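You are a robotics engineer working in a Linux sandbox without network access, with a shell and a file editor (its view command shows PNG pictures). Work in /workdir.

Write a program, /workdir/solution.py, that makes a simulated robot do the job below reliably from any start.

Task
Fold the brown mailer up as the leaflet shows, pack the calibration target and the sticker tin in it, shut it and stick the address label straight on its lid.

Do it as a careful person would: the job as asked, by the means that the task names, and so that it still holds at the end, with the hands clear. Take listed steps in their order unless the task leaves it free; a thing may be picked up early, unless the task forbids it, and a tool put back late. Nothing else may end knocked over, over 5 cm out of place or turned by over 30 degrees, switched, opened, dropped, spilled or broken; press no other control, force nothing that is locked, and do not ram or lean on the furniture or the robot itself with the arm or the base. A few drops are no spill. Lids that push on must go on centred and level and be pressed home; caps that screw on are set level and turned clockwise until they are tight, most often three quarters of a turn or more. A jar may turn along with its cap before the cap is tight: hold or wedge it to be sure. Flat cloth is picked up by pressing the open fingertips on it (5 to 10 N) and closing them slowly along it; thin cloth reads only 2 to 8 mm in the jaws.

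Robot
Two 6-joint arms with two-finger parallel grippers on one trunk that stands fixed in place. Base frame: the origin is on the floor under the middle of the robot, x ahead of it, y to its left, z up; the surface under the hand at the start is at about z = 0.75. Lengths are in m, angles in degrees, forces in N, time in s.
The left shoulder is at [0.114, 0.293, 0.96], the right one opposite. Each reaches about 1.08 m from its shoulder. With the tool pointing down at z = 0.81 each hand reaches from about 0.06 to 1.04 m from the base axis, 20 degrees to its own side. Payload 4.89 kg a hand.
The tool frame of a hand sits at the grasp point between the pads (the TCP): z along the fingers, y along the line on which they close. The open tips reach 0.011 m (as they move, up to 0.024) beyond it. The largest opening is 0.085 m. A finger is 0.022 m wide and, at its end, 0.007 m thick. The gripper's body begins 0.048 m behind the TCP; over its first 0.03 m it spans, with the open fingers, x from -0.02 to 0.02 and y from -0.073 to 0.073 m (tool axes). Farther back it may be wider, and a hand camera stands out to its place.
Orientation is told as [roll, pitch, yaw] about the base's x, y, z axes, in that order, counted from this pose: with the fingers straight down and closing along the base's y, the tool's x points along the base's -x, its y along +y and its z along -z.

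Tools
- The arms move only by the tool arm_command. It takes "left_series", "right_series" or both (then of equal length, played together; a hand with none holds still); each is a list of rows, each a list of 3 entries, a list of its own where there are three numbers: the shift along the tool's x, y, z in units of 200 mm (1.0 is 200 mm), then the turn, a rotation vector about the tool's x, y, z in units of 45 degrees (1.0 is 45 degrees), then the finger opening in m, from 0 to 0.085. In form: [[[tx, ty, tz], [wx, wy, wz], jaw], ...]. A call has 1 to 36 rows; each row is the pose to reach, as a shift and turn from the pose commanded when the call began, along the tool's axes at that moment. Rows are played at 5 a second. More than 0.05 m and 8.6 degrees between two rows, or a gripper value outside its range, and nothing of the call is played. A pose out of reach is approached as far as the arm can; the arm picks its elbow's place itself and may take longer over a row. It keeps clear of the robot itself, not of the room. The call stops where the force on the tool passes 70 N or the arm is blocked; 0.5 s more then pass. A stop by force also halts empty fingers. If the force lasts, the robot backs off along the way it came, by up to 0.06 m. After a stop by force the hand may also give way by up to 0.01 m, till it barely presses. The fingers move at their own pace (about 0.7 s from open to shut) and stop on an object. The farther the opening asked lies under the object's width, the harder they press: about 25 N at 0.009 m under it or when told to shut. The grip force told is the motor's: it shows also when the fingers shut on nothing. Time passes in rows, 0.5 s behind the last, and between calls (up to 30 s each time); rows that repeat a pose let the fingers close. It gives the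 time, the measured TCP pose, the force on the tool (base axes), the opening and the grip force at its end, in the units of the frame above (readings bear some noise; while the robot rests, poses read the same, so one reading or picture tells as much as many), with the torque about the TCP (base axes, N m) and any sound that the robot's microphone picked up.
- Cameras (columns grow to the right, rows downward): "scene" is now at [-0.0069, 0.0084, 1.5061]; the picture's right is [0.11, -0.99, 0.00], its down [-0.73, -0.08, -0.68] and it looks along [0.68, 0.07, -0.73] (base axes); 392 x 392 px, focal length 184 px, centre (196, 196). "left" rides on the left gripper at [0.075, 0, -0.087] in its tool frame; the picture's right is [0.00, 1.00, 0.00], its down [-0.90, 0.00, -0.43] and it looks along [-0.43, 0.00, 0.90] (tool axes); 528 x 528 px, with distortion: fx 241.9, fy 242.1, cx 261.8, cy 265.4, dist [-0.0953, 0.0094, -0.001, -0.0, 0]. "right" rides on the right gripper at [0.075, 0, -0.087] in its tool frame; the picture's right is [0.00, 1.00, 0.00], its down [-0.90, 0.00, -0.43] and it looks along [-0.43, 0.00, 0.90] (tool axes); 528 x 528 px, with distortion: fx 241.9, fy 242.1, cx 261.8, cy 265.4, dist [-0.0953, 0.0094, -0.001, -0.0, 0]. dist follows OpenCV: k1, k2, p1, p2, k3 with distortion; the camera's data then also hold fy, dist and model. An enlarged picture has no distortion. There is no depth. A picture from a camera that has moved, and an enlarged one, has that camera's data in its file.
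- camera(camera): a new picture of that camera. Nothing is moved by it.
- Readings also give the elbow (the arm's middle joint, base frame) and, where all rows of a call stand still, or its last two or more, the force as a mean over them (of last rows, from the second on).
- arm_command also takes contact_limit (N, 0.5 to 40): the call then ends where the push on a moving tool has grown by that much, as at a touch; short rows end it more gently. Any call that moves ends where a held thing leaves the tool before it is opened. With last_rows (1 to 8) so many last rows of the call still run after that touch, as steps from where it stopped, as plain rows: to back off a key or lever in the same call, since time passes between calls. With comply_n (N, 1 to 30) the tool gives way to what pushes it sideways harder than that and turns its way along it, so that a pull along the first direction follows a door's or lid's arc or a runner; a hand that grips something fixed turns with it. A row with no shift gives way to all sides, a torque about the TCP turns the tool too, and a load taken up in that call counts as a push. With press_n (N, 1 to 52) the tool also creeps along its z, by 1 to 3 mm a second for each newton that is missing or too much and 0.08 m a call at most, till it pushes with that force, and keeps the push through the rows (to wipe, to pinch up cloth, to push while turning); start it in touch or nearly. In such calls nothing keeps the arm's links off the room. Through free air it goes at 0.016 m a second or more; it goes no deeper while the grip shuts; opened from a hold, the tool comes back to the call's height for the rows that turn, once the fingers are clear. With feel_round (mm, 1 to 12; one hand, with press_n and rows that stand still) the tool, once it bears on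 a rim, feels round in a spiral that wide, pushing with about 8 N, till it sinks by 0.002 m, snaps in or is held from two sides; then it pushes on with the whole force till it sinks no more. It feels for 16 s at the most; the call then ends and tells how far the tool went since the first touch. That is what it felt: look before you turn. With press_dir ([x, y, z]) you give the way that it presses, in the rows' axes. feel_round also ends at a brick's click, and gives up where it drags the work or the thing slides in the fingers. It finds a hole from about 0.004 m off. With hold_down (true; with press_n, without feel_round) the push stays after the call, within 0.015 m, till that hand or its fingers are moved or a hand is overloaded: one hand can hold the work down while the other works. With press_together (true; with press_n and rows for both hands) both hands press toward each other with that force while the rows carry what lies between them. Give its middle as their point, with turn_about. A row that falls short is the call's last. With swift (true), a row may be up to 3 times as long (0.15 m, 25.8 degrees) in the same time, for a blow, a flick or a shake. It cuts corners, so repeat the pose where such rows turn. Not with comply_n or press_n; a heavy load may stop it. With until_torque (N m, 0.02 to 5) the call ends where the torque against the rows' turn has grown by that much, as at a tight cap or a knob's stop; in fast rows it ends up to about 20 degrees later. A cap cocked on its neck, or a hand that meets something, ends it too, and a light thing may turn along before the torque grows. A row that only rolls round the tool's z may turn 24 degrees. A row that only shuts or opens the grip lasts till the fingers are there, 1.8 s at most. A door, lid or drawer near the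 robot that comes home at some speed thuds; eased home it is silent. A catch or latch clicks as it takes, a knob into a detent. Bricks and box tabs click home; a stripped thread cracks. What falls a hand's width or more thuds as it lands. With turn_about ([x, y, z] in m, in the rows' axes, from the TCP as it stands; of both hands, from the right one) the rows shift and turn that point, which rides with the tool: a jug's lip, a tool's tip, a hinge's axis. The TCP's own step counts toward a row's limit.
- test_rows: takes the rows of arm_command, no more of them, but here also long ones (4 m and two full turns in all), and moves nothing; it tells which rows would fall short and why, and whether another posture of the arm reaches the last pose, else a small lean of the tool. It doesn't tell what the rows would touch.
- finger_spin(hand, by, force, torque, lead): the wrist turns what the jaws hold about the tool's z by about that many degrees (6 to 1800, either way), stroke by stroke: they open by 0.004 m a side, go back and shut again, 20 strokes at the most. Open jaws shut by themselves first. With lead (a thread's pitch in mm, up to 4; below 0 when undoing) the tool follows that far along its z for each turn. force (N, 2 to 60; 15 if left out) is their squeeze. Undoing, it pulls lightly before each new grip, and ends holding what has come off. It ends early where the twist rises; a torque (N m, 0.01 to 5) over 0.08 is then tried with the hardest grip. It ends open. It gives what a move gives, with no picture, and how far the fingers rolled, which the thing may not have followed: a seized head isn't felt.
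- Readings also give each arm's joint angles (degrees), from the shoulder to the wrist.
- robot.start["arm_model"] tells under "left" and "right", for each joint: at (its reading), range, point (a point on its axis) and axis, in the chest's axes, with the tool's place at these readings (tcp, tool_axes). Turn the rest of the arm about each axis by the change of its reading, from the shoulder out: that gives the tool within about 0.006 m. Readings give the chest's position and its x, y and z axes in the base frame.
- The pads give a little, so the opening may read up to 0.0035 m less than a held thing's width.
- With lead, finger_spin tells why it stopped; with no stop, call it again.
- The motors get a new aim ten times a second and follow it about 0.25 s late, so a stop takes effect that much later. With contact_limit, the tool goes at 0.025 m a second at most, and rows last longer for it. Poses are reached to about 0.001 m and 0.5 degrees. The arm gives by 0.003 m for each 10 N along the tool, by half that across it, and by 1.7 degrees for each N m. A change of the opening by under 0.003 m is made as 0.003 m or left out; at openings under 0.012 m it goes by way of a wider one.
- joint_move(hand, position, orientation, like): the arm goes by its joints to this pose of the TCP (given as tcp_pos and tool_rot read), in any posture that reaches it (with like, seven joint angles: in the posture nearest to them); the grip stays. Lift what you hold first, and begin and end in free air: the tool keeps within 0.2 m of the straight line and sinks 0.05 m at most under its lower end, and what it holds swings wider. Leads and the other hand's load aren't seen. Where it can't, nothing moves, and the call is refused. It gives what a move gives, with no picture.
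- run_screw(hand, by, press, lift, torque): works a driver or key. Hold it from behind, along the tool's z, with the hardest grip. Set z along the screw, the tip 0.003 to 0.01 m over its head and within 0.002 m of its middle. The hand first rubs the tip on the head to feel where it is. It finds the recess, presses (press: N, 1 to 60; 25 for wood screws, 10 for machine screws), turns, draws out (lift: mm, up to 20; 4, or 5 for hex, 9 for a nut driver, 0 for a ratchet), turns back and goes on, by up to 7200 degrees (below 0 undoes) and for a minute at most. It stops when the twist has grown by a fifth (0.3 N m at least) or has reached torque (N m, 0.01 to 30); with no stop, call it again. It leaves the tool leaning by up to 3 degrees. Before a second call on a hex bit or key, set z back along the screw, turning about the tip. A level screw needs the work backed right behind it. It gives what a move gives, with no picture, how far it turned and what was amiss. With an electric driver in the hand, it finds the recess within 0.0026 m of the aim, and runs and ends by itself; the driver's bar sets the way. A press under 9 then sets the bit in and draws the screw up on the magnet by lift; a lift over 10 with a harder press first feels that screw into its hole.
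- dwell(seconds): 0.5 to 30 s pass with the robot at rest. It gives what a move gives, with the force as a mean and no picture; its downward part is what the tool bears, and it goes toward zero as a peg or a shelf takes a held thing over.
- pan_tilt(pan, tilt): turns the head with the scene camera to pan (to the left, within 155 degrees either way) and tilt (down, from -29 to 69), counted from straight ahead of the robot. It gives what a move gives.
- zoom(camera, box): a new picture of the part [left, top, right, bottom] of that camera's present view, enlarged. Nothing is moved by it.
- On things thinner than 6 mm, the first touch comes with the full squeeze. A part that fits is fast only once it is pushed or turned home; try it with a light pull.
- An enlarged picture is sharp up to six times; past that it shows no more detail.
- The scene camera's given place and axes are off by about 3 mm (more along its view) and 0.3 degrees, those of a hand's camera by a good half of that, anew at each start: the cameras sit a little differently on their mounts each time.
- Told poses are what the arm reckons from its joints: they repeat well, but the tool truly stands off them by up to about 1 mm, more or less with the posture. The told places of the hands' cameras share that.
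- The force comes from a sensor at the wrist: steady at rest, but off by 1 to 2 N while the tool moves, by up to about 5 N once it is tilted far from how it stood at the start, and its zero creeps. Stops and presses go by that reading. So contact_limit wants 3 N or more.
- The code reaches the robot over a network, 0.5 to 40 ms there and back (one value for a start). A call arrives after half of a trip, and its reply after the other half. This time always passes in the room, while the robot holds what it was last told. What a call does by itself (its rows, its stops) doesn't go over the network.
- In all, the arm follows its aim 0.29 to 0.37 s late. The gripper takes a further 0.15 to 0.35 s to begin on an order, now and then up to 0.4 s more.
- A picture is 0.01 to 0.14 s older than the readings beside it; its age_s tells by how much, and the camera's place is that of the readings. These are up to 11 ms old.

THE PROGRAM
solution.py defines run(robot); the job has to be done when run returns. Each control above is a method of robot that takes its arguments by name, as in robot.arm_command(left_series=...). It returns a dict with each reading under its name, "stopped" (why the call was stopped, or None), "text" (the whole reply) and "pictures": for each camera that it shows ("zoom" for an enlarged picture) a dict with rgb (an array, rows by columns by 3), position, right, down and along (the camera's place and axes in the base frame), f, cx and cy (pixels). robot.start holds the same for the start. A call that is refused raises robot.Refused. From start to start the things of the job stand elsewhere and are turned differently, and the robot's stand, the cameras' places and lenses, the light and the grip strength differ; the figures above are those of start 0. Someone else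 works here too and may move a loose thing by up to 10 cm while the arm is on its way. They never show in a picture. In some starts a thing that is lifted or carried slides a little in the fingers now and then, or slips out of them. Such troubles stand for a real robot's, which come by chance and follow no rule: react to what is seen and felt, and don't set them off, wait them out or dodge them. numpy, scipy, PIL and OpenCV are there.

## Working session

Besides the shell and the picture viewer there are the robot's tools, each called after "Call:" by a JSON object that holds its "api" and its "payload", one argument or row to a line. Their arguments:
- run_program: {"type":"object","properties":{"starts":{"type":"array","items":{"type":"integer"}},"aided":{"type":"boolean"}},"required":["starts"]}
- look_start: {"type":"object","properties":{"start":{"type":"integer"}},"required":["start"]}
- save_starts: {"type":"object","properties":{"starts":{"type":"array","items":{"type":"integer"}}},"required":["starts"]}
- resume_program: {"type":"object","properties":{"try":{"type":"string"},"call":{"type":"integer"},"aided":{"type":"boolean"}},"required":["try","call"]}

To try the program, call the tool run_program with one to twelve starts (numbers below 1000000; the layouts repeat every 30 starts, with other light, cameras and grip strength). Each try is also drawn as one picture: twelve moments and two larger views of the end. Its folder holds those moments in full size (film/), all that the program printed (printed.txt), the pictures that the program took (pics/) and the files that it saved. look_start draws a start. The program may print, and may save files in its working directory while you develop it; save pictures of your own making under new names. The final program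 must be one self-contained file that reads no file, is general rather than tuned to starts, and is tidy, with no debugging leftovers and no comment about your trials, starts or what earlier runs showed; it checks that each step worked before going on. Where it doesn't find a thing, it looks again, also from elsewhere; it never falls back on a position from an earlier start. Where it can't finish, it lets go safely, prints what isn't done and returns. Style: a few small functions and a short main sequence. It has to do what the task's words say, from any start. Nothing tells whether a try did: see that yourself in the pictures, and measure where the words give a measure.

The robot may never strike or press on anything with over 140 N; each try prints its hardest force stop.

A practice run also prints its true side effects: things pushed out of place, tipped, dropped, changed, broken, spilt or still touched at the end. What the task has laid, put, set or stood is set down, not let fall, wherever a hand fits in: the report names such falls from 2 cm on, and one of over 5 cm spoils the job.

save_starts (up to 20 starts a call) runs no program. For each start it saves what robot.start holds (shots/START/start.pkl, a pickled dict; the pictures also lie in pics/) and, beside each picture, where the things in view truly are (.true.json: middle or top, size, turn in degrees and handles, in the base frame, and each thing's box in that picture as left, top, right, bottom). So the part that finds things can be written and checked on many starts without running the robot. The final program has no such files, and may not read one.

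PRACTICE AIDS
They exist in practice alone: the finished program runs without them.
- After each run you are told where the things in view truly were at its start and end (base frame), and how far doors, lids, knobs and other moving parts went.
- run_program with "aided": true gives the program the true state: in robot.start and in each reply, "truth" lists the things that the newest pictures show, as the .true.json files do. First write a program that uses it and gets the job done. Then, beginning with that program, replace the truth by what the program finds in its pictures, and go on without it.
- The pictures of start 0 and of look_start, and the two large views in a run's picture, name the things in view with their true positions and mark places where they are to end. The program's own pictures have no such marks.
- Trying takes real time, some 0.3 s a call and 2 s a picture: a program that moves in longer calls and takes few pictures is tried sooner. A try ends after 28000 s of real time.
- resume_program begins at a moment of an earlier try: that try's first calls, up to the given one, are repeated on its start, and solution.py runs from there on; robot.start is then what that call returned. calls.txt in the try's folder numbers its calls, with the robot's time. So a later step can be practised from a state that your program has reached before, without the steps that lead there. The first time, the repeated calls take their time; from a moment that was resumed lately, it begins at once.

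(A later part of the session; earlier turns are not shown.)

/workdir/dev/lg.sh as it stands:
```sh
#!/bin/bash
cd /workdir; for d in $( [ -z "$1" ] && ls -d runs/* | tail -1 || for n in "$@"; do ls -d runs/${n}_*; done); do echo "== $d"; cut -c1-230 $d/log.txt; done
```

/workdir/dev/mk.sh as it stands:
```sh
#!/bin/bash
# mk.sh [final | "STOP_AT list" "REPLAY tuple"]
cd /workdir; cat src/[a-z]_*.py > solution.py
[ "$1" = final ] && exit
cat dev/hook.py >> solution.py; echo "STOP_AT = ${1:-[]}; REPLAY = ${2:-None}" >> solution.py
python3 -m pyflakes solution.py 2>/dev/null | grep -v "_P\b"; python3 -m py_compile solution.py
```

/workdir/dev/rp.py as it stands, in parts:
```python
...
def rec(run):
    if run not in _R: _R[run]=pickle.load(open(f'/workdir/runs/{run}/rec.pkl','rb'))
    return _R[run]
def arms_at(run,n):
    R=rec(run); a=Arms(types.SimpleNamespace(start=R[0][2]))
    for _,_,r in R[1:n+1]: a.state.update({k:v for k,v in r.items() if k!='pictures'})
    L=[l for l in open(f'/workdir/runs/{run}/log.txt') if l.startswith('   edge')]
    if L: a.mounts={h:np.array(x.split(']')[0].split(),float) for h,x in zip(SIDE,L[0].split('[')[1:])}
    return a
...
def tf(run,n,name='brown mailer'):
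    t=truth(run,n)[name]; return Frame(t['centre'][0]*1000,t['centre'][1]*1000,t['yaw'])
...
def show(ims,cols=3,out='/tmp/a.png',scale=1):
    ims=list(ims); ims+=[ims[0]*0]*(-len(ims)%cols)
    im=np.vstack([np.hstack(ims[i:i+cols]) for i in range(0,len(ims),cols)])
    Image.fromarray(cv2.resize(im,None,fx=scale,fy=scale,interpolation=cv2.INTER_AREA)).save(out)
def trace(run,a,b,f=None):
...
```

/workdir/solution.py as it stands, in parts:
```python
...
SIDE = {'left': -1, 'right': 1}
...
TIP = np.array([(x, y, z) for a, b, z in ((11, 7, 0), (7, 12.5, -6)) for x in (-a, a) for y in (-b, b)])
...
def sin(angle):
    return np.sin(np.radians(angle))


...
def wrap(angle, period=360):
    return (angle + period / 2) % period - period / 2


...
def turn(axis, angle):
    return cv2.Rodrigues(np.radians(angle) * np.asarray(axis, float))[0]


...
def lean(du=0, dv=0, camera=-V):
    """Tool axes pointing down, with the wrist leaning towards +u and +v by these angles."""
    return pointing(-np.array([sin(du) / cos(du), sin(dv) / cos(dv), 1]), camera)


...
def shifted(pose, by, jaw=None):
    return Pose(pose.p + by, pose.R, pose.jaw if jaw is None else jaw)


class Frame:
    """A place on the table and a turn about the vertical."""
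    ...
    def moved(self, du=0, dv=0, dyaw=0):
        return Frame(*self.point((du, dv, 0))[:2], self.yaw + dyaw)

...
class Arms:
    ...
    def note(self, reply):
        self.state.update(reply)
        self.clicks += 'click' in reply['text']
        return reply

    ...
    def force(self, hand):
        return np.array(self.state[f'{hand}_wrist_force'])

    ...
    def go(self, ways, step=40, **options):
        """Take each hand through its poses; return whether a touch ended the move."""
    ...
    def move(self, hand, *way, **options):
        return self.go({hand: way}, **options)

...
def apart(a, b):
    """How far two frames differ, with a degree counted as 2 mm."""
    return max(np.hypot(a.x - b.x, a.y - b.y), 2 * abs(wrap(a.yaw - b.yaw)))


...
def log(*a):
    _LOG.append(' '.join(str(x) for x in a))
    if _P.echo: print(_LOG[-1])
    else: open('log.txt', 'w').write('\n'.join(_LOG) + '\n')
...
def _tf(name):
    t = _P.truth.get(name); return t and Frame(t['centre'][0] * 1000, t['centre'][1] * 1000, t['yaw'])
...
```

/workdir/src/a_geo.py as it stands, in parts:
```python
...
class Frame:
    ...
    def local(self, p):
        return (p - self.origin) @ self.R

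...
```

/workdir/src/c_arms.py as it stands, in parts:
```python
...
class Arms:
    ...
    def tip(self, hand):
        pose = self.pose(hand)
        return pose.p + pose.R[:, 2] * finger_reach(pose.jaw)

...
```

```bash
cd /workdir; cat > /tmp/t3.py <<'E'
import sys; sys.path.insert(0,'/workdir/dev')
from rp import *
trace('039_start10',69,74); print(rec('039_start10')[73][2]['text'][:900]); 
print(); trace('039_start11',17,20); trace('039_start11',53,56);  trace('039_start11',77,80); print(rec('039_start11')[85][2]['text'][:700])
print(); trace('039_start12',25,30);trace('039_start13',28,34)
E
python3 /tmp/t3.py; ls runs/039_start1{0,1,2}/film
```

```text
69 157s arm 5 R[ 71.7 -57.1  99.7] F[ 0.1 -0.9  0.2] j44.9    front80
70 160s arm 12 L[-67.9 -57.7  95. ] F[-0.4  0.1 -0.4] j50.2    
71 163s arm 7 L[-47.9 -52.   24.9] F[ 0.1 -0.3  0.7] j2.6    front90
72 164s arm 1 L[-49.  -52.   24.7] F[ 0.1 -0.7 -0.6] j2.6    
73 167s arm 36 R[180.   85.5  63.3] F[ 0.8 -9.4  7.3] j0.0 stopped in row 16 (right hand): the forc   
74 170s arm 7 L[-47.9 -52.8 177.4] F[-0.1  0.8 -1.2] j14.9    
time_s: 167.4
left_tcp_pos: [0.5621, 0.0093, 0.7979]
left_tool_rot: [0.1, -14.9, -90.0]
left_wrist_force: [0.4, 0.2, -0.3]
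left_ft_torque: [-0.01, 0.05, -0.02]
left_width: 0.0026
left_grip_force: 22.8
left_joint angles: [22.1, 33.6, 0.0, 104.6, 144.1, 76.3, -67.1]
left_elbow: [0.275, 0.3249, 1.314]
right_tcp_pos: [0.6926, -0.2417, 0.8287]
right_tool_rot: [48.7, -11.3, -12.6]
right_wrist_force: [-9.4, -0.8, 7.3]
right_ft_torque: [-0.64, -0.12, -0.75]
right_width: 0.0
right_grip_force: 0.7
right_joint angles: [-13.0, 35.9, 0.0, 113.6, 160.3, 41.2, -0.6]
right_elbow: [0.3041, -0.4691, 1.304]
right joints allow a turn about the tool's z of: [170.0, -170.0]
chest position: [0.0, -0.0001, 0.9598]
chest axes: [[1.0, 0.0, 0.0], [0.0, 1.0, -0.0001], [0.0, 0.0001, 1.0]]
head pan, tilt: [-7.3, 48.3]
stops so far: 1, the hardest at 70 N
stopped in row 16 (right hand): the force on the tool passed it

17 22s arm 2 L[-147.   -74.3   24.8] F[-0.1 -0.   0.8] j0.0 R[146.2  70.5  24.4] F[-0.5  0.3  0.6] j0.0    
18 24s arm 6 L[-147.   -74.2    0.2] F[-2.  -0.2  7.5] j0.0 R[146.1  70.3   0.5] F[-0.4 -0.7  6. ] j0.0    
19 26s arm 24 L[-142.1  -69.     0.3] F[-0.5  0.2  1.6] j0.0 R[141.5  65.8   0.1] F[-0.9  0.3  0.1] j0.0 stopped in row 3 (left hand): the force    
20 27s arm 4 L[-144.9  -72.4  110. ] F[-0.4 -0.3  0.5] j0.0 R[143.8  68.1 109.9] F[-0.1  0.4 -0.3] j0.0    
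53 62s arm 2 L[-146.9  -73.7   25.1] F[ 0.3 -0.3  0.9] j0.0 R[145.6  69.9  25.6] F[0.  0.2 0.4] j0.0    
54 64s arm 6 L[-146.7  -73.5    0.4] F[-1.8 -0.5  8.3] j0.0 R[145.8  69.2   0.3] F[-0.6 -0.8  3.3] j0.0    
55 65s arm 24 L[-142.8  -69.8    0.6] F[-0.8 -0.2  1.6] j0.0 R[141.4  66.6   0.3] F[ 0.1  0.2 -0.1] j0.0 stopped in row 3 (left hand): the force    
56 67s arm 4 L[-145.8  -72.6  109.4] F[ 0.4  0.2 -0.3] j0.0 R[143.9  67.9 109.5] F[-0.   0.3 -0.2] j0.0    
77 89s arm 2 L[-146.7  -74.7   25. ] F[-0.2 -0.3  0.6] j0.0 R[145.9  70.4  25.7] F[0.1 0.4 0.3] j0.0    
78 91s arm 6 L[-146.4  -74.8    0.3] F[-1.9 -0.2  7.4] j0.0 R[145.7  70.1   0.1] F[-0.5 -0.8  5. ] j0.0    
79 101s arm 24 L[-137.7  -73.3   -1.1] F[-0.5 -0.2  0.1] j0.0 R[138.9  63.8   0.2] F[0.8 2.7 3.3] j0.0    
80 103s arm 4 L[-141.8  -78.5  110.3] F[ 0.1 -0.5 -0.6] j0.0 R[144.   68.3 110.8] F[-0.2 -0.2  0. ] j0.0    
time_s: 108.4
left_tcp_pos: [0.4518, 0.078, 0.8616]
left_tool_rot: [-0.1, 24.8, -1.3]
left_wrist_force: [-1.1, -0.5, 0.9]
left_ft_torque: [0.03, -0.2, -0.05]
left_width: 0.0
left_grip_force: 31.7
left_joint angles: [22.0, 24.2, 0.0, 101.1, 102.0, 81.4, 18.9]
left_elbow: [0.219, 0.3478, 1.348]
right_tcp_pos: [0.2735, 0.0638, 0.7859]
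right_tool_rot: [23.4, -31.4, -13.6]
right_wrist_force: [0.0, -1.0, -0.3]
right_ft_torque: [0.14, -0.01, 0.08]
right_width: 0.0
right_grip_force: 32.5
right_joint angles: [60.9, 35.4, 0.0, 133.8, 202.4, 110.7, 61.6]
right_elbow: [0.1739, -0.2009, 1.306]
right hand out of reach, approached as far as the arm can: row 9 (row 9: the arm would meet the robot's body; sh

25 45s arm 10 L[13.9 28.8 89.7] F[-0.2 -0.6 -0.2] j0.0 R[  23.7 -121.   -19.8] F[-0.5  0.8  1.2] j0.0    
26 46s arm 3 L[13.7 28.4 10.6] F[-0.2 -0.3 -0.3] j0.0    
27 48s arm 3 L[13.9 28.6  8.1] F[-0.1 -0.2  0.4] j0.0 stopped in row 3 (left hand): the force    
28 49s arm 5 L[13.8 28.7  7.2] F[-3.3 -2.  24.2] j0.0    
29 50s arm 32 R[  24.6 -109.1  -25.3] F[-0.2  1.2  1.6] j0.0 stopped in row 3 (left hand): the force    
30 53s arm 8 L[ 14.6  23.9 177.7] F[-0.2 -0.6 -1.2] j12.1    
28 50s arm 5 L[13.5 27.7  7.2] F[-2.8 -1.6 24.7] j0.0    
29 57s arm 32 R[ 13.9 -29.6  26.2] F[ 2.3 -1.3  9.1] j0.0    Lfe-6 front138 Rfe-6
30 65s dwe 0 L[13.5 26.2  7.1] F[-2.9  2.7 25.9] j0.0 R[ 13.9 -29.6  25.7] F[ 2.1 -1.4  8.2] j0.0    Lfe-7 Rfe-7
31 68s arm 7 R[ 40.3 -89.7  90.1] F[ 0.8 -0.4 -0.9] j0.0    front82
32 71s arm 14 L[-45.3  92.5  56.7] F[-0.6 -1.   1.1] j0.0 R[ 41.2 -70.4  85.4] F[ 1.6 -0.   0.3] j39.9    
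33 73s arm 5 R[ 40.4 -57.4  33.2] F[ 1.4 -0.1  0.1] j3.2    front80
34 74s arm 2 L[-48.8  94.4   9.3] F[-0.6 -0.9  1.5] j0.0    
runs/039_start10/film:
00_0s.png
01_15s.png
02_35s.png
03_53s.png
04_67s.png
05_80s.png
06_86s.png
07_103s.png
08_122s.png
09_142s.png
10_160s.png
11_172s.png

runs/039_start11/film:
00_0s.png
01_10s.png
02_21s.png
03_27s.png
04_39s.png
05_46s.png
06_60s.png
07_65s.png
08_79s.png
09_86s.png
10_108s.png
11_113s.png

runs/039_start12/film:
00_0s.png
01_11s.png
02_11s.png
03_16s.png
04_23s.png
05_38s.png
06_38s.png
07_45s.png
08_50s.png
09_56s.png
10_56s.png
11_56s.png
```

```bash
cd /workdir; cat > /tmp/t3.py <<'E'
import sys; sys.path.insert(0,'/workdir/dev')
from rp import *
for n in (27,28,29): print(rec('039_start12')[n][2]['text'],'\n'); 
print(rec('039_start10')[73][2]['text'][880:])
ims=[np.array(Image.open(f).convert('RGB')) for f in ('runs/039_start12/film/07_45s.png','runs/039_start12/film/08_50s.png','runs/039_start10/film/10_160s.png','runs/039_start11/film/03_27s.png')]
print(ims[0].shape); show(ims,2)
E
python3 /tmp/t3.py | grep -v -E "chest|head|elbow|allow"
```

```text
time_s: 47.7
left_tcp_pos: [0.5034, 0.0705, 0.7796]
left_tool_rot: [0.0, 25.1, -0.4]
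left_wrist_force: [-0.2, 0.1, 0.4]
left_ft_torque: [-0.01, -0.04, 0.01]
left_width: 0.0
left_grip_force: 18.2
left_joint angles: [20.7, 36.5, 0.0, 95.7, 108.4, 81.5, 18.5]
right_tcp_pos: [0.3303, 0.0567, 0.7488]
right_tool_rot: [23.9, -31.0, -14.0]
right_wrist_force: [0.6, 0.1, 1.5]
right_ft_torque: [-0.05, 0.14, 0.01]
right_width: 0.0
right_grip_force: 22.3
right_joint angles: [53.5, 43.0, 0.0, 131.4, 209.6, 106.3, 55.6]
stopped in row 3 (left hand): the force on the tool changed by as much as was asked; the commanded pose now lies on the row's line, as far along as the tool got 

time_s: 49.4
left_tcp_pos: [0.5035, 0.0706, 0.7787]
left_tool_rot: [0.1, 25.0, -0.4]
left_wrist_force: [-1.9, 3.3, 24.2]
left_mean force: [-1.68, 3.22, 22.47]
left_still pressing with: 25
left_ft_torque: [0.08, 0.0, 0.01]
left_width: 0.0
left_grip_force: 17.6
left_joint angles: [20.8, 36.5, 0.0, 95.7, 108.6, 81.6, 18.6]
right_tcp_pos: [0.33, 0.0567, 0.749]
right_tool_rot: [23.9, -31.1, -14.0]
right_wrist_force: [0.8, 0.1, 1.5]
right_mean force: [0.7, 0.4, 1.39]
right_ft_torque: [-0.05, 0.15, 0.02]
right_width: 0.0
right_grip_force: 22.2
right_joint angles: [53.5, 43.0, 0.0, 131.4, 209.6, 106.3, 55.6]

time_s: 50.4
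left_tcp_pos: [0.5044, 0.0706, 0.7795]
left_tool_rot: [0.0, 25.1, -0.4]
left_wrist_force: [-0.3, 0.2, 2.5]
left_ft_torque: [-0.02, 0.03, 0.01]
left_width: 0.0
left_grip_force: 18.0
left_joint angles: [20.7, 36.5, 0.0, 95.6, 108.4, 81.5, 18.5]
right_tcp_pos: [0.3472, 0.0509, 0.7434]
right_tool_rot: [23.6, -30.9, -13.8]
right_wrist_force: [1.2, 0.2, 1.6]
right_ft_torque: [-0.06, 0.22, 0.02]
right_width: 0.0
right_grip_force: 22.0
right_joint angles: [51.1, 43.9, 0.0, 131.0, 210.5, 104.9, 53.6]
stops so far: 1, the hardest at 70 N
stopped in row 3 (left hand): the force on the tool passed its limit at 70 N (the readings are from after the stop); the commanded pose is now the measured one 

n the tool passed its limit at 70 N (the readings are from after the stop); the commanded pose is now the measured one
(400, 640, 3)
```

View /tmp/a.png

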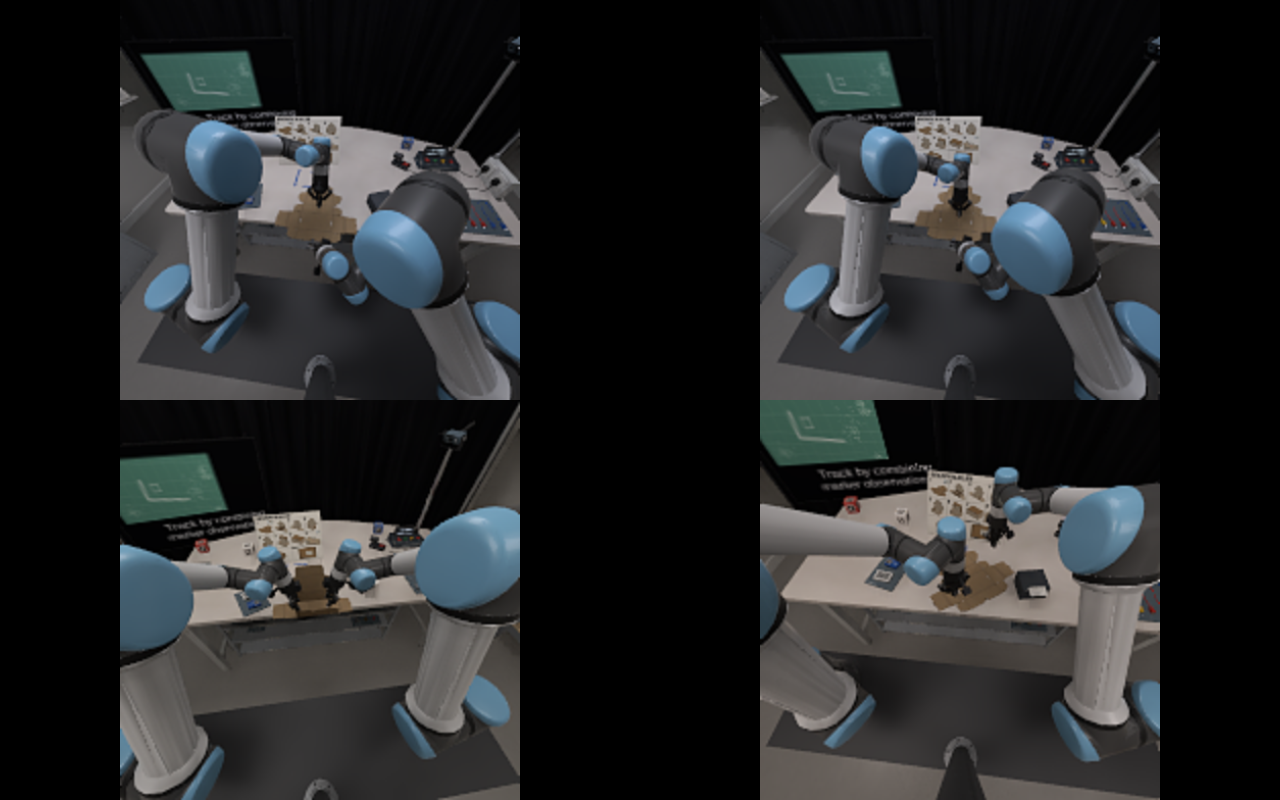

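```bash
cd /workdir; dev/mk.sh "[]" "('039_start11',16)"; cat >> solution.py <<'E'

def slide_blank(arms, way, cage):
    f = way[0]
    def pose(hand, gap, w, t):
        swap, diagonal = cage
        s = SIDE[hand] * swap
        return f.pose((s * (138.5 + gap), s * diagonal * (63.7 + gap), w + 18 * sin(t)), lean(-s * t, -s * diagonal * t, camera=-swap * V))
    for t in (0, 2, 0, 2, 4):
        res = []
        for k in range(7):
            arms.go({h: [pose(h, 10, 5, t)] for h in SIDE})
            arms.go({h: [pose(h, 10, -2, t)] for h in SIDE}, step=5)
            F = [round(arms.force(h)[2]) for h in SIDE]
            r = arms.go({h: [pose(h, g, -2, t) for g in (6, 3, 10, 18, 10, 3)] for h in SIDE}, step=15, contact_limit=25)
            res.append((r, F))
        log('tilt', t, res)
    arms.go({h: [pose(h, 10, 50, 0)] for h in SIDE})
    raise _Stop
E
```

```text
(no output)
```

Call:
{"api": "resume_program", "payload": {
  "try": "039_start11",
  "call": 16,
  "aided": true
}}

```text
start 11: the program ran to its end; ended at 170 s after 106 calls; force stops 2, the hardest at 70 N; side effects: none; picture: runs/040_start11/film.png
truly, at the start (base frame, m): brown mailer middle [0.554, 0.001, 0.751], turned -53.0 degrees; calibration target middle [0.544, 0.431, 0.766], turned -99.0 degrees; brown mailer inside top [0.557, 0.003, 0.753], turned -53.0 degrees; sticker tin middle [0.628, 0.41, 0.766], turned -111.0 degrees; address label middle [0.486, -0.265, 0.825], turned -80.0 degrees; kitting board middle [0.581, 0.422, 0.754], turned -104.0 degrees; brown mailer right front ear middle [0.555, -0.133, 0.751], turned to -0.0 degrees (shut 90.0, open 0.0); brown mailer right outer wall middle [0.624, -0.093, 0.751], turned to -0.0 degrees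 (shut 90.0, open 0.0); brown mailer front wall middle [0.49, -0.047, 0.751], turned to 0.0 degrees (shut 90.0, open 0.0); label feeder middle [0.546, -0.254, 0.787], turned -80.0 degrees; brown mailer right wall top middle [0.644, -0.119, 0.751], turned to -0.0 degrees (shut 90.0, open 0.0); brown mailer right inner wall middle [0.663, -0.144, 0.751], turned to -0.0 degrees (shut 90.0, open 0.0); brown mailer right back ear middle [0.681, -0.037, 0.751], turned to 0.0 degrees (shut 90.0, open 0.0); brown mailer back wall middle [0.618, 0.049, 0.751], turned to -0.0 degrees (shut 90.0, open 0.0); table scale tare button middle [0.694, 0.72, 0.769], slid to -0.0 (shut 0.0, open 0.002); brown mailer left front ear middle [0.426, 0.039, 0.751], turned to -0.0 degrees (shut 90.0, open 0.0)
truly, at the end (base frame, m): brown mailer middle [0.554, 0.001, 0.751], turned -53.0 degrees; calibration target middle [0.544, 0.431, 0.766], turned -99.0 degrees; brown mailer inside top [0.557, 0.003, 0.753], turned -53.0 degrees; sticker tin middle [0.628, 0.41, 0.766], turned -111.0 degrees; address label middle [0.486, -0.265, 0.825], turned -80.0 degrees; brown mailer left front ear middle [0.426, 0.039, 0.751], turned to -0.0 degrees (shut 90.0, open 0.0); brown mailer right back ear middle [0.681, -0.037, 0.751], turned to 0.0 degrees (shut 90.0, open 0.0); brown mailer right wall top middle [0.644, -0.119, 0.751], turned to -0.0 degrees (shut 90.0, open 0.0); brown mailer left wall top middle [0.463, 0.12, 0.751], turned to -0.0 degrees (shut 90.0, open 0.0); brown mailer right outer wall middle [0.624, -0.093, 0.751], turned to -0.0 degrees (shut 90.0, open 0.0); brown mailer right inner wall middle [0.663, -0.144, 0.751], turned to -0.0 degrees (shut 90.0, open 0.0); brown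 mailer left inner wall middle [0.444, 0.146, 0.751], turned to -0.0 degrees (shut 90.0, open 0.0); brown mailer left outer wall middle [0.483, 0.095, 0.751], turned to -0.0 degrees (shut 90.0, open 0.0); brown mailer right lid wing middle [0.74, 0.019, 0.751], turned to 0.0 degrees (shut 90.0, open 0.0); brown mailer back wall middle [0.618, 0.049, 0.751], turned to -0.0 degrees (shut 90.0, open 0.0); brown mailer front wall middle [0.49, -0.047, 0.751], turned to 0.0 degrees (shut 90.0, open 0.0)
truly, parts that move: brown mailer right front ear turns from 90 (shut) to 0 (open) degrees: -0 at the start, -0 to -0 on the way, -0 at the end; brown mailer right outer wall turns from 90 (shut) to 0 (open) degrees: -0 at the start, -0 to -0 on the way, -0 at the end; brown mailer front wall turns from 90 (shut) to 0 (open) degrees: 0 at the start, 0 to 0 on the way, 0 at the end; brown mailer right wall top turns from 90 (shut) to 0 (open) degrees: -0 at the start, -0 to -0 on the way, -0 at the end; brown mailer right inner wall turns from 90 (shut) to 0 (open) degrees: -0 at the start, -0 to -0 on the way, -0 at the end; brown mailer right back ear turns from 90 (shut) to 0 (open) degrees: 0 at the start, 0 to 0 on the way, 0 at the end; brown mailer back wall turns from 90 (shut) to 0 (open) degrees: -0 at the start, -0 to -0 on the way, -0 at the end; table scale tare button slides from 0 (shut) to 2 (open) mm: -0 at the start, -0 to -0 on the way, -0 at the end
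```

```bash
cd /workdir; dev/lg.sh | tail -n +7
```

```text
   #16 mailer (552.0,-0.4,307.8) err(-0.1,-2.4,0.8) sup 0.79 | 
   #19 stopped in row 3 (left hand): the force on the tool changed by as much
   #22 stopped in row 3 (left hand): the force on the tool changed by as much
   #25 stopped in row 3 (left hand): the force on the tool changed by as much
   #28 stopped in row 3 (left hand): the force on the tool changed by as much
   #31 stopped in row 6 (left hand): the force on the tool changed by as much
   #34 stopped in row 3 (left hand): the force on the tool changed by as much
   #37 stopped in row 6 (left hand): the force on the tool changed by as much
tilt 0 [(True, [8, 6]), (True, [14, 11]), (True, [6, 4]), (True, [14, 10]), (True, [5, 6]), (True, [12, 10]), (True, [8, 5])]
   #40 stopped in row 6 (left hand): the force on the tool changed by as much
   #43 stopped in row 6 (left hand): the force on the tool changed by as much
   #46 stopped in row 6 (left hand): the force on the tool changed by as much
   #49 stopped in row 3 (left hand): the force on the tool changed by as much
   #52 stopped in row 6 (left hand): the force on the tool changed by as much
   #55 stopped in row 3 (left hand): the force on the tool changed by as much
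   #58 stopped in row 6 (left hand): the force on the tool changed by as much
tilt 2 [(True, [14, 10]), (True, [9, 6]), (True, [15, 8]), (True, [9, 6]), (True, [11, 8]), (True, [8, 5]), (True, [9, 8])]
   #61 stopped in row 3 (left hand): the force on the tool changed by as much
   #64 stopped in row 3 (left hand): the force on the tool changed by as much
   #67 stopped in row 3 (left hand): the force on the tool changed by as much
   #70 stopped in row 3 (left hand): the force on the tool changed by as much
   #73 stopped in row 3 (left hand): the force on the tool changed by as much
   #76 stopped in row 3 (left hand): the force on the tool passed its limit a
   #79 stopped in row 3 (left hand): the force on the tool changed by as much
tilt 0 [(True, [10, 5]), (True, [7, 11]), (True, [14, 6]), (True, [6, 11]), (True, [15, 5]), (True, [9, 9]), (True, [8, 6])]
   #82 stopped in row 6 (left hand): the force on the tool changed by as much
   #85 stopped in row 6 (left hand): the force on the tool changed by as much
   #88 stopped in row 6 (left hand): the force on the tool passed its limit a
   #91 stopped in row 6 (left hand): the force on the tool changed by as much
   #94 stopped in row 3 (left hand): the force on the tool changed by as much
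   #97 stopped in row 3 (left hand): the force on the tool changed by as much
   #100 stopped in row 6 (left hand): the force on the tool changed by as much
tilt 2 [(True, [12, 8]), (True, [7, 4]), (True, [11, 8]), (True, [6, 5]), (True, [12, 8]), (True, [8, 4]), (True, [11, 9])]
   #103 stopped in row 6 (left hand): the force on the tool changed by as much
   #106 stopped in row 3 (left hand): the force on the tool changed by as much
   #109 stopped in row 6 (left hand): the force on the tool changed by as much
   #112 stopped in row 6 (left hand): the force on the tool changed by as much
   #115 stopped in row 6 (left hand): the force on the tool changed by as much
   #118 stopped in row 6 (left hand): the force on the tool changed by as much
   #121 stopped in row 6 (left hand): the force on the tool changed by as much
tilt 4 [(True, [6, 6]), (True, [12, 9]), (True, [6, 5]), (True, [12, 9]), (True, [7, 4]), (True, [12, 9]), (True, [6, 4])]
dev stop
end #122 170s real 119s cpu 8s | 
```

```bash
cd /workdir; cat > /tmp/t3.py <<'E'
import sys; sys.path.insert(0,'/workdir/dev')
from rp import *
R='040_start11'; g=tf(R,16)
for n in list(range(18,60,3))[:0]+list(range(19,123,6)):
    A=arms_at(R,n); B=arms_at(R,n-1); r=rec(R)[n][2]
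    print(n,round(r['time_s']-rec(R)[n-1][2]['time_s'],1),g.local(B.tip('left')),g.local(A.tip('left')),A.tip('left'),A.force('left')@g.R,r['left_tool_rot'],r['stopped'][15:17],r['left_joint angles'])
print(rec(R)[19][2]['text'][-400:])
E
python3 /tmp/t3.py
```

```text
19 1.2 [-149.3  -76.2    0.5] [-145.4  -72.7    0.2] [408.4  73.4 750.2] [1.2 1.6 4. ] [0.0, 0.0, 37.2] 3  [29.0, 23.3, 0.0, 125.2, 148.4, 90.0, 66.3]
25 1.3 [-148.8  -76.1    0.2] [-143.8  -71.5    0.5] [410.4  72.8 750.5] [-1.   1.4  3.8] [-0.1, 0.2, 37.3] 3  [28.9, 23.4, 0.0, 125.0, 148.5, 89.8, 66.1]
31 2.6 [-148.8  -76.2    0.1] [-149.7  -77.4    0.2] [402.1  74.  750.2] [1.3 1.5 4. ] [-0.3, -0.1, 37.2] 6  [29.3, 22.8, 0.0, 126.2, 149.3, 90.0, 66.5]
37 2.6 [-149.4  -75.6    0.3] [-151.1  -79.     0.5] [400.   74.1 750.5] [1.5 1.7 3.4] [0.2, -0.1, 37.3] 6  [29.5, 22.7, 0.0, 126.2, 148.7, 90.1, 66.8]
43 2.5 [-149.1  -76.5    0.7] [-150.4  -77.9    0.8] [401.3  74.2 750.8] [1.6 0.9 3.3] [1.9, 1.9, 37.3] 6  [28.8, 23.1, 0.0, 124.4, 145.0, 89.0, 66.1]
49 1.2 [-148.9  -76.5    0.7] [-143.8  -71.2    0.6] [410.6  72.9 750.6] [0.  1.2 3.7] [1.9, 1.9, 37.3] 3  [28.4, 23.8, 0.0, 123.1, 144.4, 89.1, 65.7]
55 1.3 [-149.7  -76.1    0.8] [-144.8  -71.4    0.7] [409.8  73.6 750.7] [1.6 0.7 3.6] [1.8, 1.9, 37.3] 3  [28.3, 23.7, 0.0, 123.3, 144.5, 89.0, 65.6]
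61 1.2 [-149.   -76.6    0.1] [-146.2  -73.7    0.5] [407.2  73.4 750.5] [0.3 0.1 1.4] [0.0, 0.0, 37.3] 3  [29.1, 23.2, 0.0, 125.3, 148.5, 90.0, 66.3]
67 1.3 [-149.8  -77.     0.3] [-146.5  -73.8    0.5] [406.9  73.6 750.5] [0.6 0.8 0.7] [0.4, 0.1, 37.2] 3  [29.1, 23.3, 0.0, 125.1, 148.0, 90.0, 66.3]
73 1.3 [-149.8  -77.     0.1] [-147.8  -74.8    0.6] [405.3  74.  750.6] [0.2 0.3 1.3] [0.5, 0.1, 37.2] 3  [29.2, 23.2, 0.0, 125.2, 147.9, 90.1, 66.4]
79 1.2 [-149.2  -77.     0.2] [-144.1  -71.5    0.2] [410.2  73.  750.2] [0.2 2.  5.2] [-0.2, 0.0, 37.2] 3  [28.9, 23.4, 0.0, 125.1, 148.7, 90.0, 66.1]
85 2.7 [-149.4  -76.2    0.7] [-149.5  -77.2    0.7] [402.4  73.9 750.7] [0.7 1.5 4.2] [2.1, 1.8, 37.2] 6  [28.9, 23.2, 0.0, 124.1, 144.7, 89.2, 66.0]
91 2.8 [-149.1  -76.6    0.7] [-147.8  -75.3    0.6] [404.9  73.7 750.6] [1.3 1.4 4.2] [2.0, 1.8, 37.2] 6  [28.7, 23.4, 0.0, 123.8, 144.6, 89.2, 65.9]
97 1.3 [-148.9  -76.4    0.9] [-143.6  -71.     0.8] [410.8  72.9 750.8] [-0.6 -0.8  4.4] [2.1, 1.9, 37.3] 3  [28.5, 23.8, 0.0, 123.0, 144.1, 89.1, 65.7]
103 3.0 [-149.5  -75.6    1.1] [-142.2  -69.5    1.1] [412.9  72.7 751.1] [ 0.3 -0.3  3.8] [3.8, 3.8, 37.3] 6  [27.8, 24.4, 0.0, 121.0, 140.2, 88.1, 64.9]
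109 2.8 [-148.6  -76.4    1.3] [-146.3  -73.4    1.4] [407.3  73.7 751.4] [2.7 2.4 5.5] [3.9, 3.9, 37.3] 6  [28.0, 23.9, 0.0, 121.8, 140.6, 88.1, 65.1]
115 2.7 [-149.4  -76.4    1.3] [-149.3  -75.4    1.2] [403.9  74.9 751.2] [2.1 1.2 5.8] [4.0, 3.8, 37.7] 6  [28.1, 23.7, 0.0, 122.2, 140.6, 88.2, 65.6]
121 2.9 [-149.1  -76.5    1.2] [-143.9  -71.6    1.4] [410.2  72.9 751.4] [0.8 0.1 3.9] [3.9, 4.0, 37.2] 6  [27.9, 24.2, 0.0, 121.2, 140.2, 88.0, 64.8]
ut the tool's z of: [240.0, -100.0]
right joints allow a turn about the tool's z of: [190.0, -150.0]
chest position: [-0.0, -0.0001, 0.9601]
chest axes: [[1.0, 0.0, 0.0001], [0.0, 1.0, 0.0], [-0.0001, 0.0, 1.0]]
head pan, tilt: [5.9, 57.1]
stopped in row 3 (left hand): the force on the tool changed by as much as was asked; the commanded pose now lies on the row's line, as far along as the tool got
```

```bash
cd /workdir; dev/mk.sh "[]" "('039_start11',16)"; cat >> solution.py <<'E'

def slide_blank(arms, way, cage):
    arms.go({h: [shifted(arms.aim[h], 60 * W)] for h in SIDE})
    def stroke(x, y, yaw, w, step, R, name, n=3, L=16, d=0):
        f = Frame(x, y, yaw); D = Frame(x, y, d)
        res = []
        def P(s, w):
            p = f.pose((0, 0, w - (TIP @ R.T)[:, 2].min()), R); return shifted(p, D.R @ (s, 0, 0))
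        arms.move('left', shifted(arms.aim['left'], 20 * W), P(0, 25))
        for k in range(n):
            arms.move('left', P(0, 5), P(0, w), P(0, w), step=8)
            F = arms.force('left')[2]
            r = arms.move('left', P(L, w), P(L, w), step=step, contact_limit=20)
            res.append(('JAM' if r else 'ok', round(F), round(arms.force('left')[2])))
            arms.move('left', shifted(arms.aim['left'], 6 * W))
        log(name, x, y, 'yaw', yaw, 'w', w, 'step', step, 'd', d, *res)
    stroke(400, 60, -53, -2, 15, lean(), 'base')
    stroke(400, 60, -53, -2, 2, lean(), 'slow')
    stroke(400, 60, -53, -2, .8, lean(), 'slower')
    stroke(400, 60, -53, -4, 15, lean(), 'deep')
    stroke(400, 60, -90, -2, 15, lean(), 'yaw')
    stroke(400, 60, 0, -2, 15, lean(), 'yaw')
    stroke(400, 60, -90, -2, 15, lean(0, 15), 'drag')
    stroke(400, 60, -90, -2, 15, lean(0, -10), 'push')
    for x in (400, 450, 500, 560): stroke(x, 260, -53, -2, 15, lean(), 'far')
    arms.move('left', shifted(arms.aim['left'], 60 * W))
    raise _Stop
E
sed -i 's/stroke(400, 60,/stroke(397, 85,/; s/L=16/L=14/' solution.py
```

```text
(no output)
```

Call:
{"api": "resume_program", "payload": {
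  "try": "039_start11",
  "call": 16
}}

```text
start 11: the program ran to its end; ended at 61 s after 25 calls; force stops 2, the hardest at 70 N; side effects: none; picture: runs/041_start11/film.png
truly, at the start (base frame, m): brown mailer middle [0.554, 0.001, 0.751], turned -53.0 degrees; calibration target middle [0.544, 0.431, 0.766], turned -99.0 degrees; brown mailer inside top [0.557, 0.003, 0.753], turned -53.0 degrees; sticker tin middle [0.628, 0.41, 0.766], turned -111.0 degrees; address label middle [0.486, -0.265, 0.825], turned -80.0 degrees; kitting board middle [0.581, 0.422, 0.754], turned -104.0 degrees; brown mailer right front ear middle [0.555, -0.133, 0.751], turned to -0.0 degrees (shut 90.0, open 0.0); brown mailer right outer wall middle [0.624, -0.093, 0.751], turned to -0.0 degrees (shut 90.0, open 0.0); brown mailer front wall middle [0.49, -0.047, 0.751], turned to 0.0 degrees (shut 90.0, open 0.0); label feeder middle [0.546, -0.254, 0.787], turned -80.0 degrees; brown mailer right wall top middle [0.644, -0.119, 0.751], turned to -0.0 degrees (shut 90.0, open 0.0); brown mailer right inner wall middle [0.663, -0.144, 0.751], turned to -0.0 degrees (shut 90.0, open 0.0); brown mailer right back ear middle [0.681, -0.037, 0.751], turned to 0.0 degrees (shut 90.0, open 0.0); brown mailer back wall middle [0.618, 0.049, 0.751], turned to -0.0 degrees (shut 90.0, open 0.0); table scale tare button middle [0.694, 0.72, 0.769], slid to -0.0 (shut 0.0, open 0.002); brown mailer left front ear middle [0.426, 0.039, 0.751], turned to -0.0 degrees (shut 90.0, open 0.0)
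truly, at the end (base frame, m): brown mailer middle [0.554, 0.001, 0.751], turned -53.0 degrees; calibration target middle [0.544, 0.431, 0.766], turned -99.0 degrees; brown mailer inside top [0.557, 0.003, 0.753], turned -53.0 degrees; sticker tin middle [0.628, 0.41, 0.766], turned -111.0 degrees; address label middle [0.486, -0.265, 0.825], turned -80.0 degrees; brown mailer right back ear middle [0.681, -0.037, 0.751], turned to 0.0 degrees (shut 90.0, open 0.0); brown mailer left front ear middle [0.426, 0.039, 0.751], turned to -0.0 degrees (shut 90.0, open 0.0); brown mailer right wall top middle [0.644, -0.119, 0.751], turned to -0.0 degrees (shut 90.0, open 0.0); brown mailer left wall top middle [0.463, 0.12, 0.751], turned to -0.0 degrees (shut 90.0, open 0.0); brown mailer right outer wall middle [0.624, -0.093, 0.751], turned to -0.0 degrees (shut 90.0, open 0.0); brown mailer left inner wall middle [0.444, 0.146, 0.751], turned to -0.0 degrees (shut 90.0, open 0.0); brown mailer right inner wall middle [0.663, -0.144, 0.751], turned to -0.0 degrees (shut 90.0, open 0.0); brown mailer left outer wall middle [0.483, 0.095, 0.751], turned to -0.0 degrees (shut 90.0, open 0.0); brown mailer right lid wing middle [0.74, 0.019, 0.751], turned to 0.0 degrees (shut 90.0, open 0.0); brown mailer back wall middle [0.618, 0.049, 0.751], turned to -0.0 degrees (shut 90.0, open 0.0); brown mailer right front ear middle [0.555, -0.133, 0.751], turned to -0.0 degrees (shut 90.0, open 0.0)
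truly, parts that move: brown mailer right front ear turns from 90 (shut) to 0 (open) degrees: -0 at the start, -0 to -0 on the way, -0 at the end; brown mailer right outer wall turns from 90 (shut) to 0 (open) degrees: -0 at the start, -0 to -0 on the way, -0 at the end; brown mailer front wall turns from 90 (shut) to 0 (open) degrees: 0 at the start, 0 to 0 on the way, 0 at the end; brown mailer right wall top turns from 90 (shut) to 0 (open) degrees: -0 at the start, -0 to -0 on the way, -0 at the end; brown mailer right inner wall turns from 90 (shut) to 0 (open) degrees: -0 at the start, -0 to -0 on the way, -0 at the end; brown mailer right back ear turns from 90 (shut) to 0 (open) degrees: 0 at the start, 0 to 0 on the way, 0 at the end; brown mailer back wall turns from 90 (shut) to 0 (open) degrees: -0 at the start, -0 to -0 on the way, -0 at the end; table scale tare button slides from 0 (shut) to 2 (open) mm: -0 at the start, -0 to -0 on the way, -0 at the end
```

```bash
cd /workdir; dev/lg.sh | tail -n +7 | grep -v "changed by"
```

```text
   #16 mailer (552.0,-0.4,307.8) err(-0.1,-2.4,0.8) sup 0.79 | 
   #20 stopped in row 1 (left hand): the force on the tool passed its limit a
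base 397 85 yaw -53 w -2 step 15 d 0 ('JAM', 10, 2) ('JAM', 8, 5) ('JAM', 14, 10)
slow 397 85 yaw -53 w -2 step 2 d 0 ('JAM', 9, 4) ('JAM', 15, 1) ('JAM', 7, 4)
   #39 stopped in row 5 (left hand): the force on the tool passed its limit a
PRINT Stopped because the arm was stopped: stopped in row 5 (left hand): the force on the tool passed its limit at 70 N (the readings are from after the stop); the commanded pose is now the measured one. Not done: fold the mailer,
#39 56s let_go
end #41 61s real 34s cpu 7s | 
```

```bash
cd /workdir; dev/mk.sh "[]" "('039_start11',16)"; cat >> solution.py <<'E'

def slide_blank(arms, way, cage):
    arms.go({h: [shifted(arms.aim[h], 60 * W)] for h in SIDE})
    def stroke(x, y, yaw, w, step, R, name, n=3, L=14, d=0, jaw=0):
        f = Frame(x, y, yaw); D = Frame(x, y, d)
        res = []
        def P(s, w):
            p = f.pose((0, 0, w - (TIP @ R.T)[:, 2].min()), R, jaw); return shifted(p, D.R @ (s, 0, 0))
        arms.move('left', shifted(arms.aim['left'], 20 * W), P(0, 25))
        for k in range(n):
            arms.move('left', P(0, 4))
            if arms.move('left', P(0, w), P(0, w), step=8, contact_limit=25): res.append('DOWNJAM')
            else:
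                F = arms.force('left')[2]
                r = arms.move('left', P(L, w), P(L, w), step=step, contact_limit=20)
                res.append(('JAM' if r else 'ok', round(F), round(arms.force('left')[2])))
            arms.move('left', shifted(arms.aim['left'], 6 * W))
        log(name, x, y, 'yaw', yaw, 'w', w, 'step', step, 'd', d, *res)
    stroke(404, 80, -53, -2, 15, lean(), 'side', d=90)
    stroke(404, 80, -90, -2, 15, lean(), 'yaw')
    stroke(404, 80, -90, -2, 15, lean(0, 15), 'drag')
    stroke(404, 80, -90, -2, 15, lean(0, -10), 'push')
    for x in (404, 440, 480, 540): stroke(x, 260, -53, -2, 15, lean(), 'far')
    stroke(440, 260, -53, -2, 15, lean(), 'back', d=180)
    stroke(404, 600, -53, -2, 15, lean(), 'edge far')
    stroke(404, 600, -53, -2, 15, lean(), 'edge far', d=50)
    arms.move('left', shifted(arms.aim['left'], 60 * W))
    raise _Stop
E
```

```text
(no output)
```

Call:
{"api": "resume_program", "payload": {
  "try": "039_start11",
  "call": 16
}}

```text
start 11: the program ran to its end; ended at 177 s after 140 calls; force stops 11, the hardest at 70 N; side effects: none; picture: runs/042_start11/film.png
truly, at the start (base frame, m): brown mailer middle [0.554, 0.001, 0.751], turned -53.0 degrees; calibration target middle [0.544, 0.431, 0.766], turned -99.0 degrees; brown mailer inside top [0.557, 0.003, 0.753], turned -53.0 degrees; sticker tin middle [0.628, 0.41, 0.766], turned -111.0 degrees; address label middle [0.486, -0.265, 0.825], turned -80.0 degrees; kitting board middle [0.581, 0.422, 0.754], turned -104.0 degrees; brown mailer right front ear middle [0.555, -0.133, 0.751], turned to -0.0 degrees (shut 90.0, open 0.0); brown mailer right outer wall middle [0.624, -0.093, 0.751], turned to -0.0 degrees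 (shut 90.0, open 0.0); brown mailer front wall middle [0.49, -0.047, 0.751], turned to 0.0 degrees (shut 90.0, open 0.0); label feeder middle [0.546, -0.254, 0.787], turned -80.0 degrees; brown mailer right wall top middle [0.644, -0.119, 0.751], turned to -0.0 degrees (shut 90.0, open 0.0); brown mailer right inner wall middle [0.663, -0.144, 0.751], turned to -0.0 degrees (shut 90.0, open 0.0); brown mailer right back ear middle [0.681, -0.037, 0.751], turned to 0.0 degrees (shut 90.0, open 0.0); brown mailer back wall middle [0.618, 0.049, 0.751], turned to -0.0 degrees (shut 90.0, open 0.0); table scale tare button middle [0.694, 0.72, 0.769], slid to -0.0 (shut 0.0, open 0.002); brown mailer left front ear middle [0.426, 0.039, 0.751], turned to -0.0 degrees (shut 90.0, open 0.0)
truly, at the end (base frame, m): brown mailer middle [0.557, 0.001, 0.752], turned -53.0 degrees; calibration target middle [0.544, 0.431, 0.766], turned -99.0 degrees; brown mailer inside top [0.561, 0.003, 0.753], turned -53.0 degrees; sticker tin middle [0.628, 0.41, 0.766], turned -111.0 degrees; address label middle [0.486, -0.265, 0.825], turned -80.0 degrees; brown mailer right back ear middle [0.685, -0.039, 0.752], turned to 0.0 degrees (shut 90.0, open 0.0); brown mailer right wall top middle [0.646, -0.12, 0.752], turned to -0.0 degrees (shut 90.0, open 0.0); brown mailer right outer wall middle [0.627, -0.094, 0.752], turned to 0.0 degrees (shut 90.0, open 0.0); brown mailer right inner wall middle [0.665, -0.145, 0.752], turned to -0.0 degrees (shut 90.0, open 0.0); brown mailer right lid wing middle [0.744, 0.017, 0.752], turned to 0.0 degrees (shut 90.0, open 0.0); brown mailer back wall middle [0.622, 0.049, 0.752], turned to -0.0 degrees (shut 90.0, open 0.0); brown mailer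 right front ear middle [0.558, -0.133, 0.752], turned to 0.0 degrees (shut 90.0, open 0.0); brown mailer lid middle [0.685, 0.096, 0.752], turned to 0.0 degrees (shut 90.0, open 0.0); brown mailer front wall middle [0.493, -0.047, 0.752], turned to 0.0 degrees (shut 90.0, open 0.0); label feeder middle [0.546, -0.254, 0.787], turned -80.0 degrees; kitting board middle [0.581, 0.422, 0.754], turned -104.0 degrees
truly, parts that move: brown mailer right front ear turns from 90 (shut) to 0 (open) degrees: -0 at the start, -0 to -0 on the way, 0 at the end; brown mailer right outer wall turns from 90 (shut) to 0 (open) degrees: -0 at the start, -0 to -0 on the way, 0 at the end; brown mailer front wall turns from 90 (shut) to 0 (open) degrees: 0 at the start, 0 to 0 on the way, 0 at the end; brown mailer right wall top turns from 90 (shut) to 0 (open) degrees: -0 at the start, -0 to -0 on the way, -0 at the end; brown mailer right inner wall turns from 90 (shut) to 0 (open) degrees: -0 at the start, -0 to -0 on the way, -0 at the end; brown mailer right back ear turns from 90 (shut) to 0 (open) degrees: 0 at the start, 0 to 0 on the way, 0 at the end; brown mailer back wall turns from 90 (shut) to 0 (open) degrees: -0 at the start, -0 to -0 on the way, -0 at the end; table scale tare button slides from 0 (shut) to 2 (open) mm: -0 at the start, -0 to -0 on the way, -0 at the end
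```

```bash
cd /workdir; dev/lg.sh | tail -n +7 | grep -v "changed by"
```

```text
   #16 mailer (552.0,-0.4,307.8) err(-0.1,-2.4,0.8) sup 0.79 | 
side 404 80 yaw -53 w -2 step 15 d 90 ('ok', 8, 8) ('ok', 8, 8) ('ok', 8, 8)
yaw 404 80 yaw -90 w -2 step 15 d 0 ('JAM', 7, 4) ('JAM', 14, 1) ('JAM', 7, 6)
drag 404 80 yaw -90 w -2 step 15 d 0 ('ok', 16, 16) ('ok', 15, 16) ('ok', 15, 16)
push 404 80 yaw -90 w -2 step 15 d 0 ('JAM', 11, 2) ('JAM', 8, 4) ('JAM', 14, 2)
   #72 stopped in row 2 (left hand): the force on the tool passed its limit a
   #79 stopped in row 2 (left hand): the force on the tool passed its limit a
far 404 260 yaw -53 w -2 step 15 d 0 DOWNJAM ('JAM', 6, 4) DOWNJAM
   #84 stopped in row 2 (left hand): the force on the tool passed its limit a
   #92 stopped in row 1 (left hand): the force on the tool passed its limit a
far 440 260 yaw -53 w -2 step 15 d 0 ('JAM', 8, 1) ('JAM', 7, 1) ('JAM', 8, 2)
   #105 stopped in row 1 (left hand): the force on the tool passed its limit a
far 480 260 yaw -53 w -2 step 15 d 0 ('JAM', 8, 4) ('JAM', 15, 1) ('JAM', 8, 2)
far 540 260 yaw -53 w -2 step 15 d 0 ('JAM', 7, 2) ('JAM', 6, 3) ('JAM', 13, 1)
back 440 260 yaw -53 w -2 step 15 d 180 ('ok', 9, 8) ('ok', 8, 7) ('ok', 8, 6)
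   #136 stopped in row 2 (left hand): the force on the tool passed its limit a
   #139 stopped in row 2 (left hand): the force on the tool passed its limit a
   #142 stopped in row 2 (left hand): the force on the tool passed its limit a
edge far 404 600 yaw -53 w -2 step 15 d 0 ('JAM', 6, 1) DOWNJAM DOWNJAM
   #146 stopped in row 2 (left hand): the force on the tool passed its limit a
   #150 stopped in row 1 (left hand): the force on the tool passed its limit a
   #154 stopped in row 1 (left hand): the force on the tool passed its limit a
edge far 404 600 yaw -53 w -2 step 15 d 50 DOWNJAM ('JAM', 6, 1) ('JAM', 6, 2)
dev stop
end #156 177s real 120s cpu 8s | 
```

```bash
cd /workdir; dev/mk.sh "[]" "('039_start11',16)"; cat >> solution.py <<'E'

def slide_blank(arms, way, cage):
    swap, diagonal = cage
    def pose(f, hand, gap, w, yaw, t):
        s = SIDE[hand] * swap
        R = lean(-s * t, -s * diagonal * t, camera=turn(W, yaw * diagonal) @ (-swap * V))
        c = (TIP @ R.T)[:4]
        return f.pose((s * (131.5 + gap + (-s * c[:, 0]).max()), s * diagonal * (52.7 + gap + (-s * diagonal * c[:, 1]).max()), w - c[:, 2].min()), R)
    def true():
        arms.note(arms.robot.camera(camera='left')); return _tf('brown mailer')
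    for w, yaw, t in ((.8, 0, 0), (.8, 45, 0), (.8, -45, 0), (.8, 0, 5), (.8, 0, 10), (.8, 45, 7), (.8, -45, 7), (.8, 0, -3)):
        f = true(); res = []
        arms.go({h: [pose(f, h, 6, 30, yaw, t), pose(f, h, 6, 5, yaw, t)] for h in SIDE})
        arms.go({h: [pose(f, h, 6, w, yaw, t), pose(f, h, 1, w, yaw, t)] for h in SIDE}, step=5, contact_limit=20)
        for m in ((0, 20, 0), (-20, 20, 0), (-20, 0, 0), (0, 0, 0), (0, 0, 8), (0, 0, 0)):
            g = f.moved(*m)
            r = arms.go({h: [pose(g, h, 1, w, yaw, t)] for h in SIDE}, step=15, contact_limit=20)
            e = true(); res.append('%s(%.0f,%.0f,%.0f|%.0f,%.0f)' % ('JAM' * r, *g.local(e.origin)[:2], wrap(e.yaw - g.yaw), arms.force('left')[2], arms.force('right')[2]))
            if r or apart(e, g) > 10: break
        arms.go({h: [shifted(arms.aim[h], 5 * W), shifted(arms.aim[h], 30 * W)] for h in SIDE})
        log('w', w, 'yaw', yaw, 'lean', t, *res)
    raise _Stop
E
```

```text
(no output)
```

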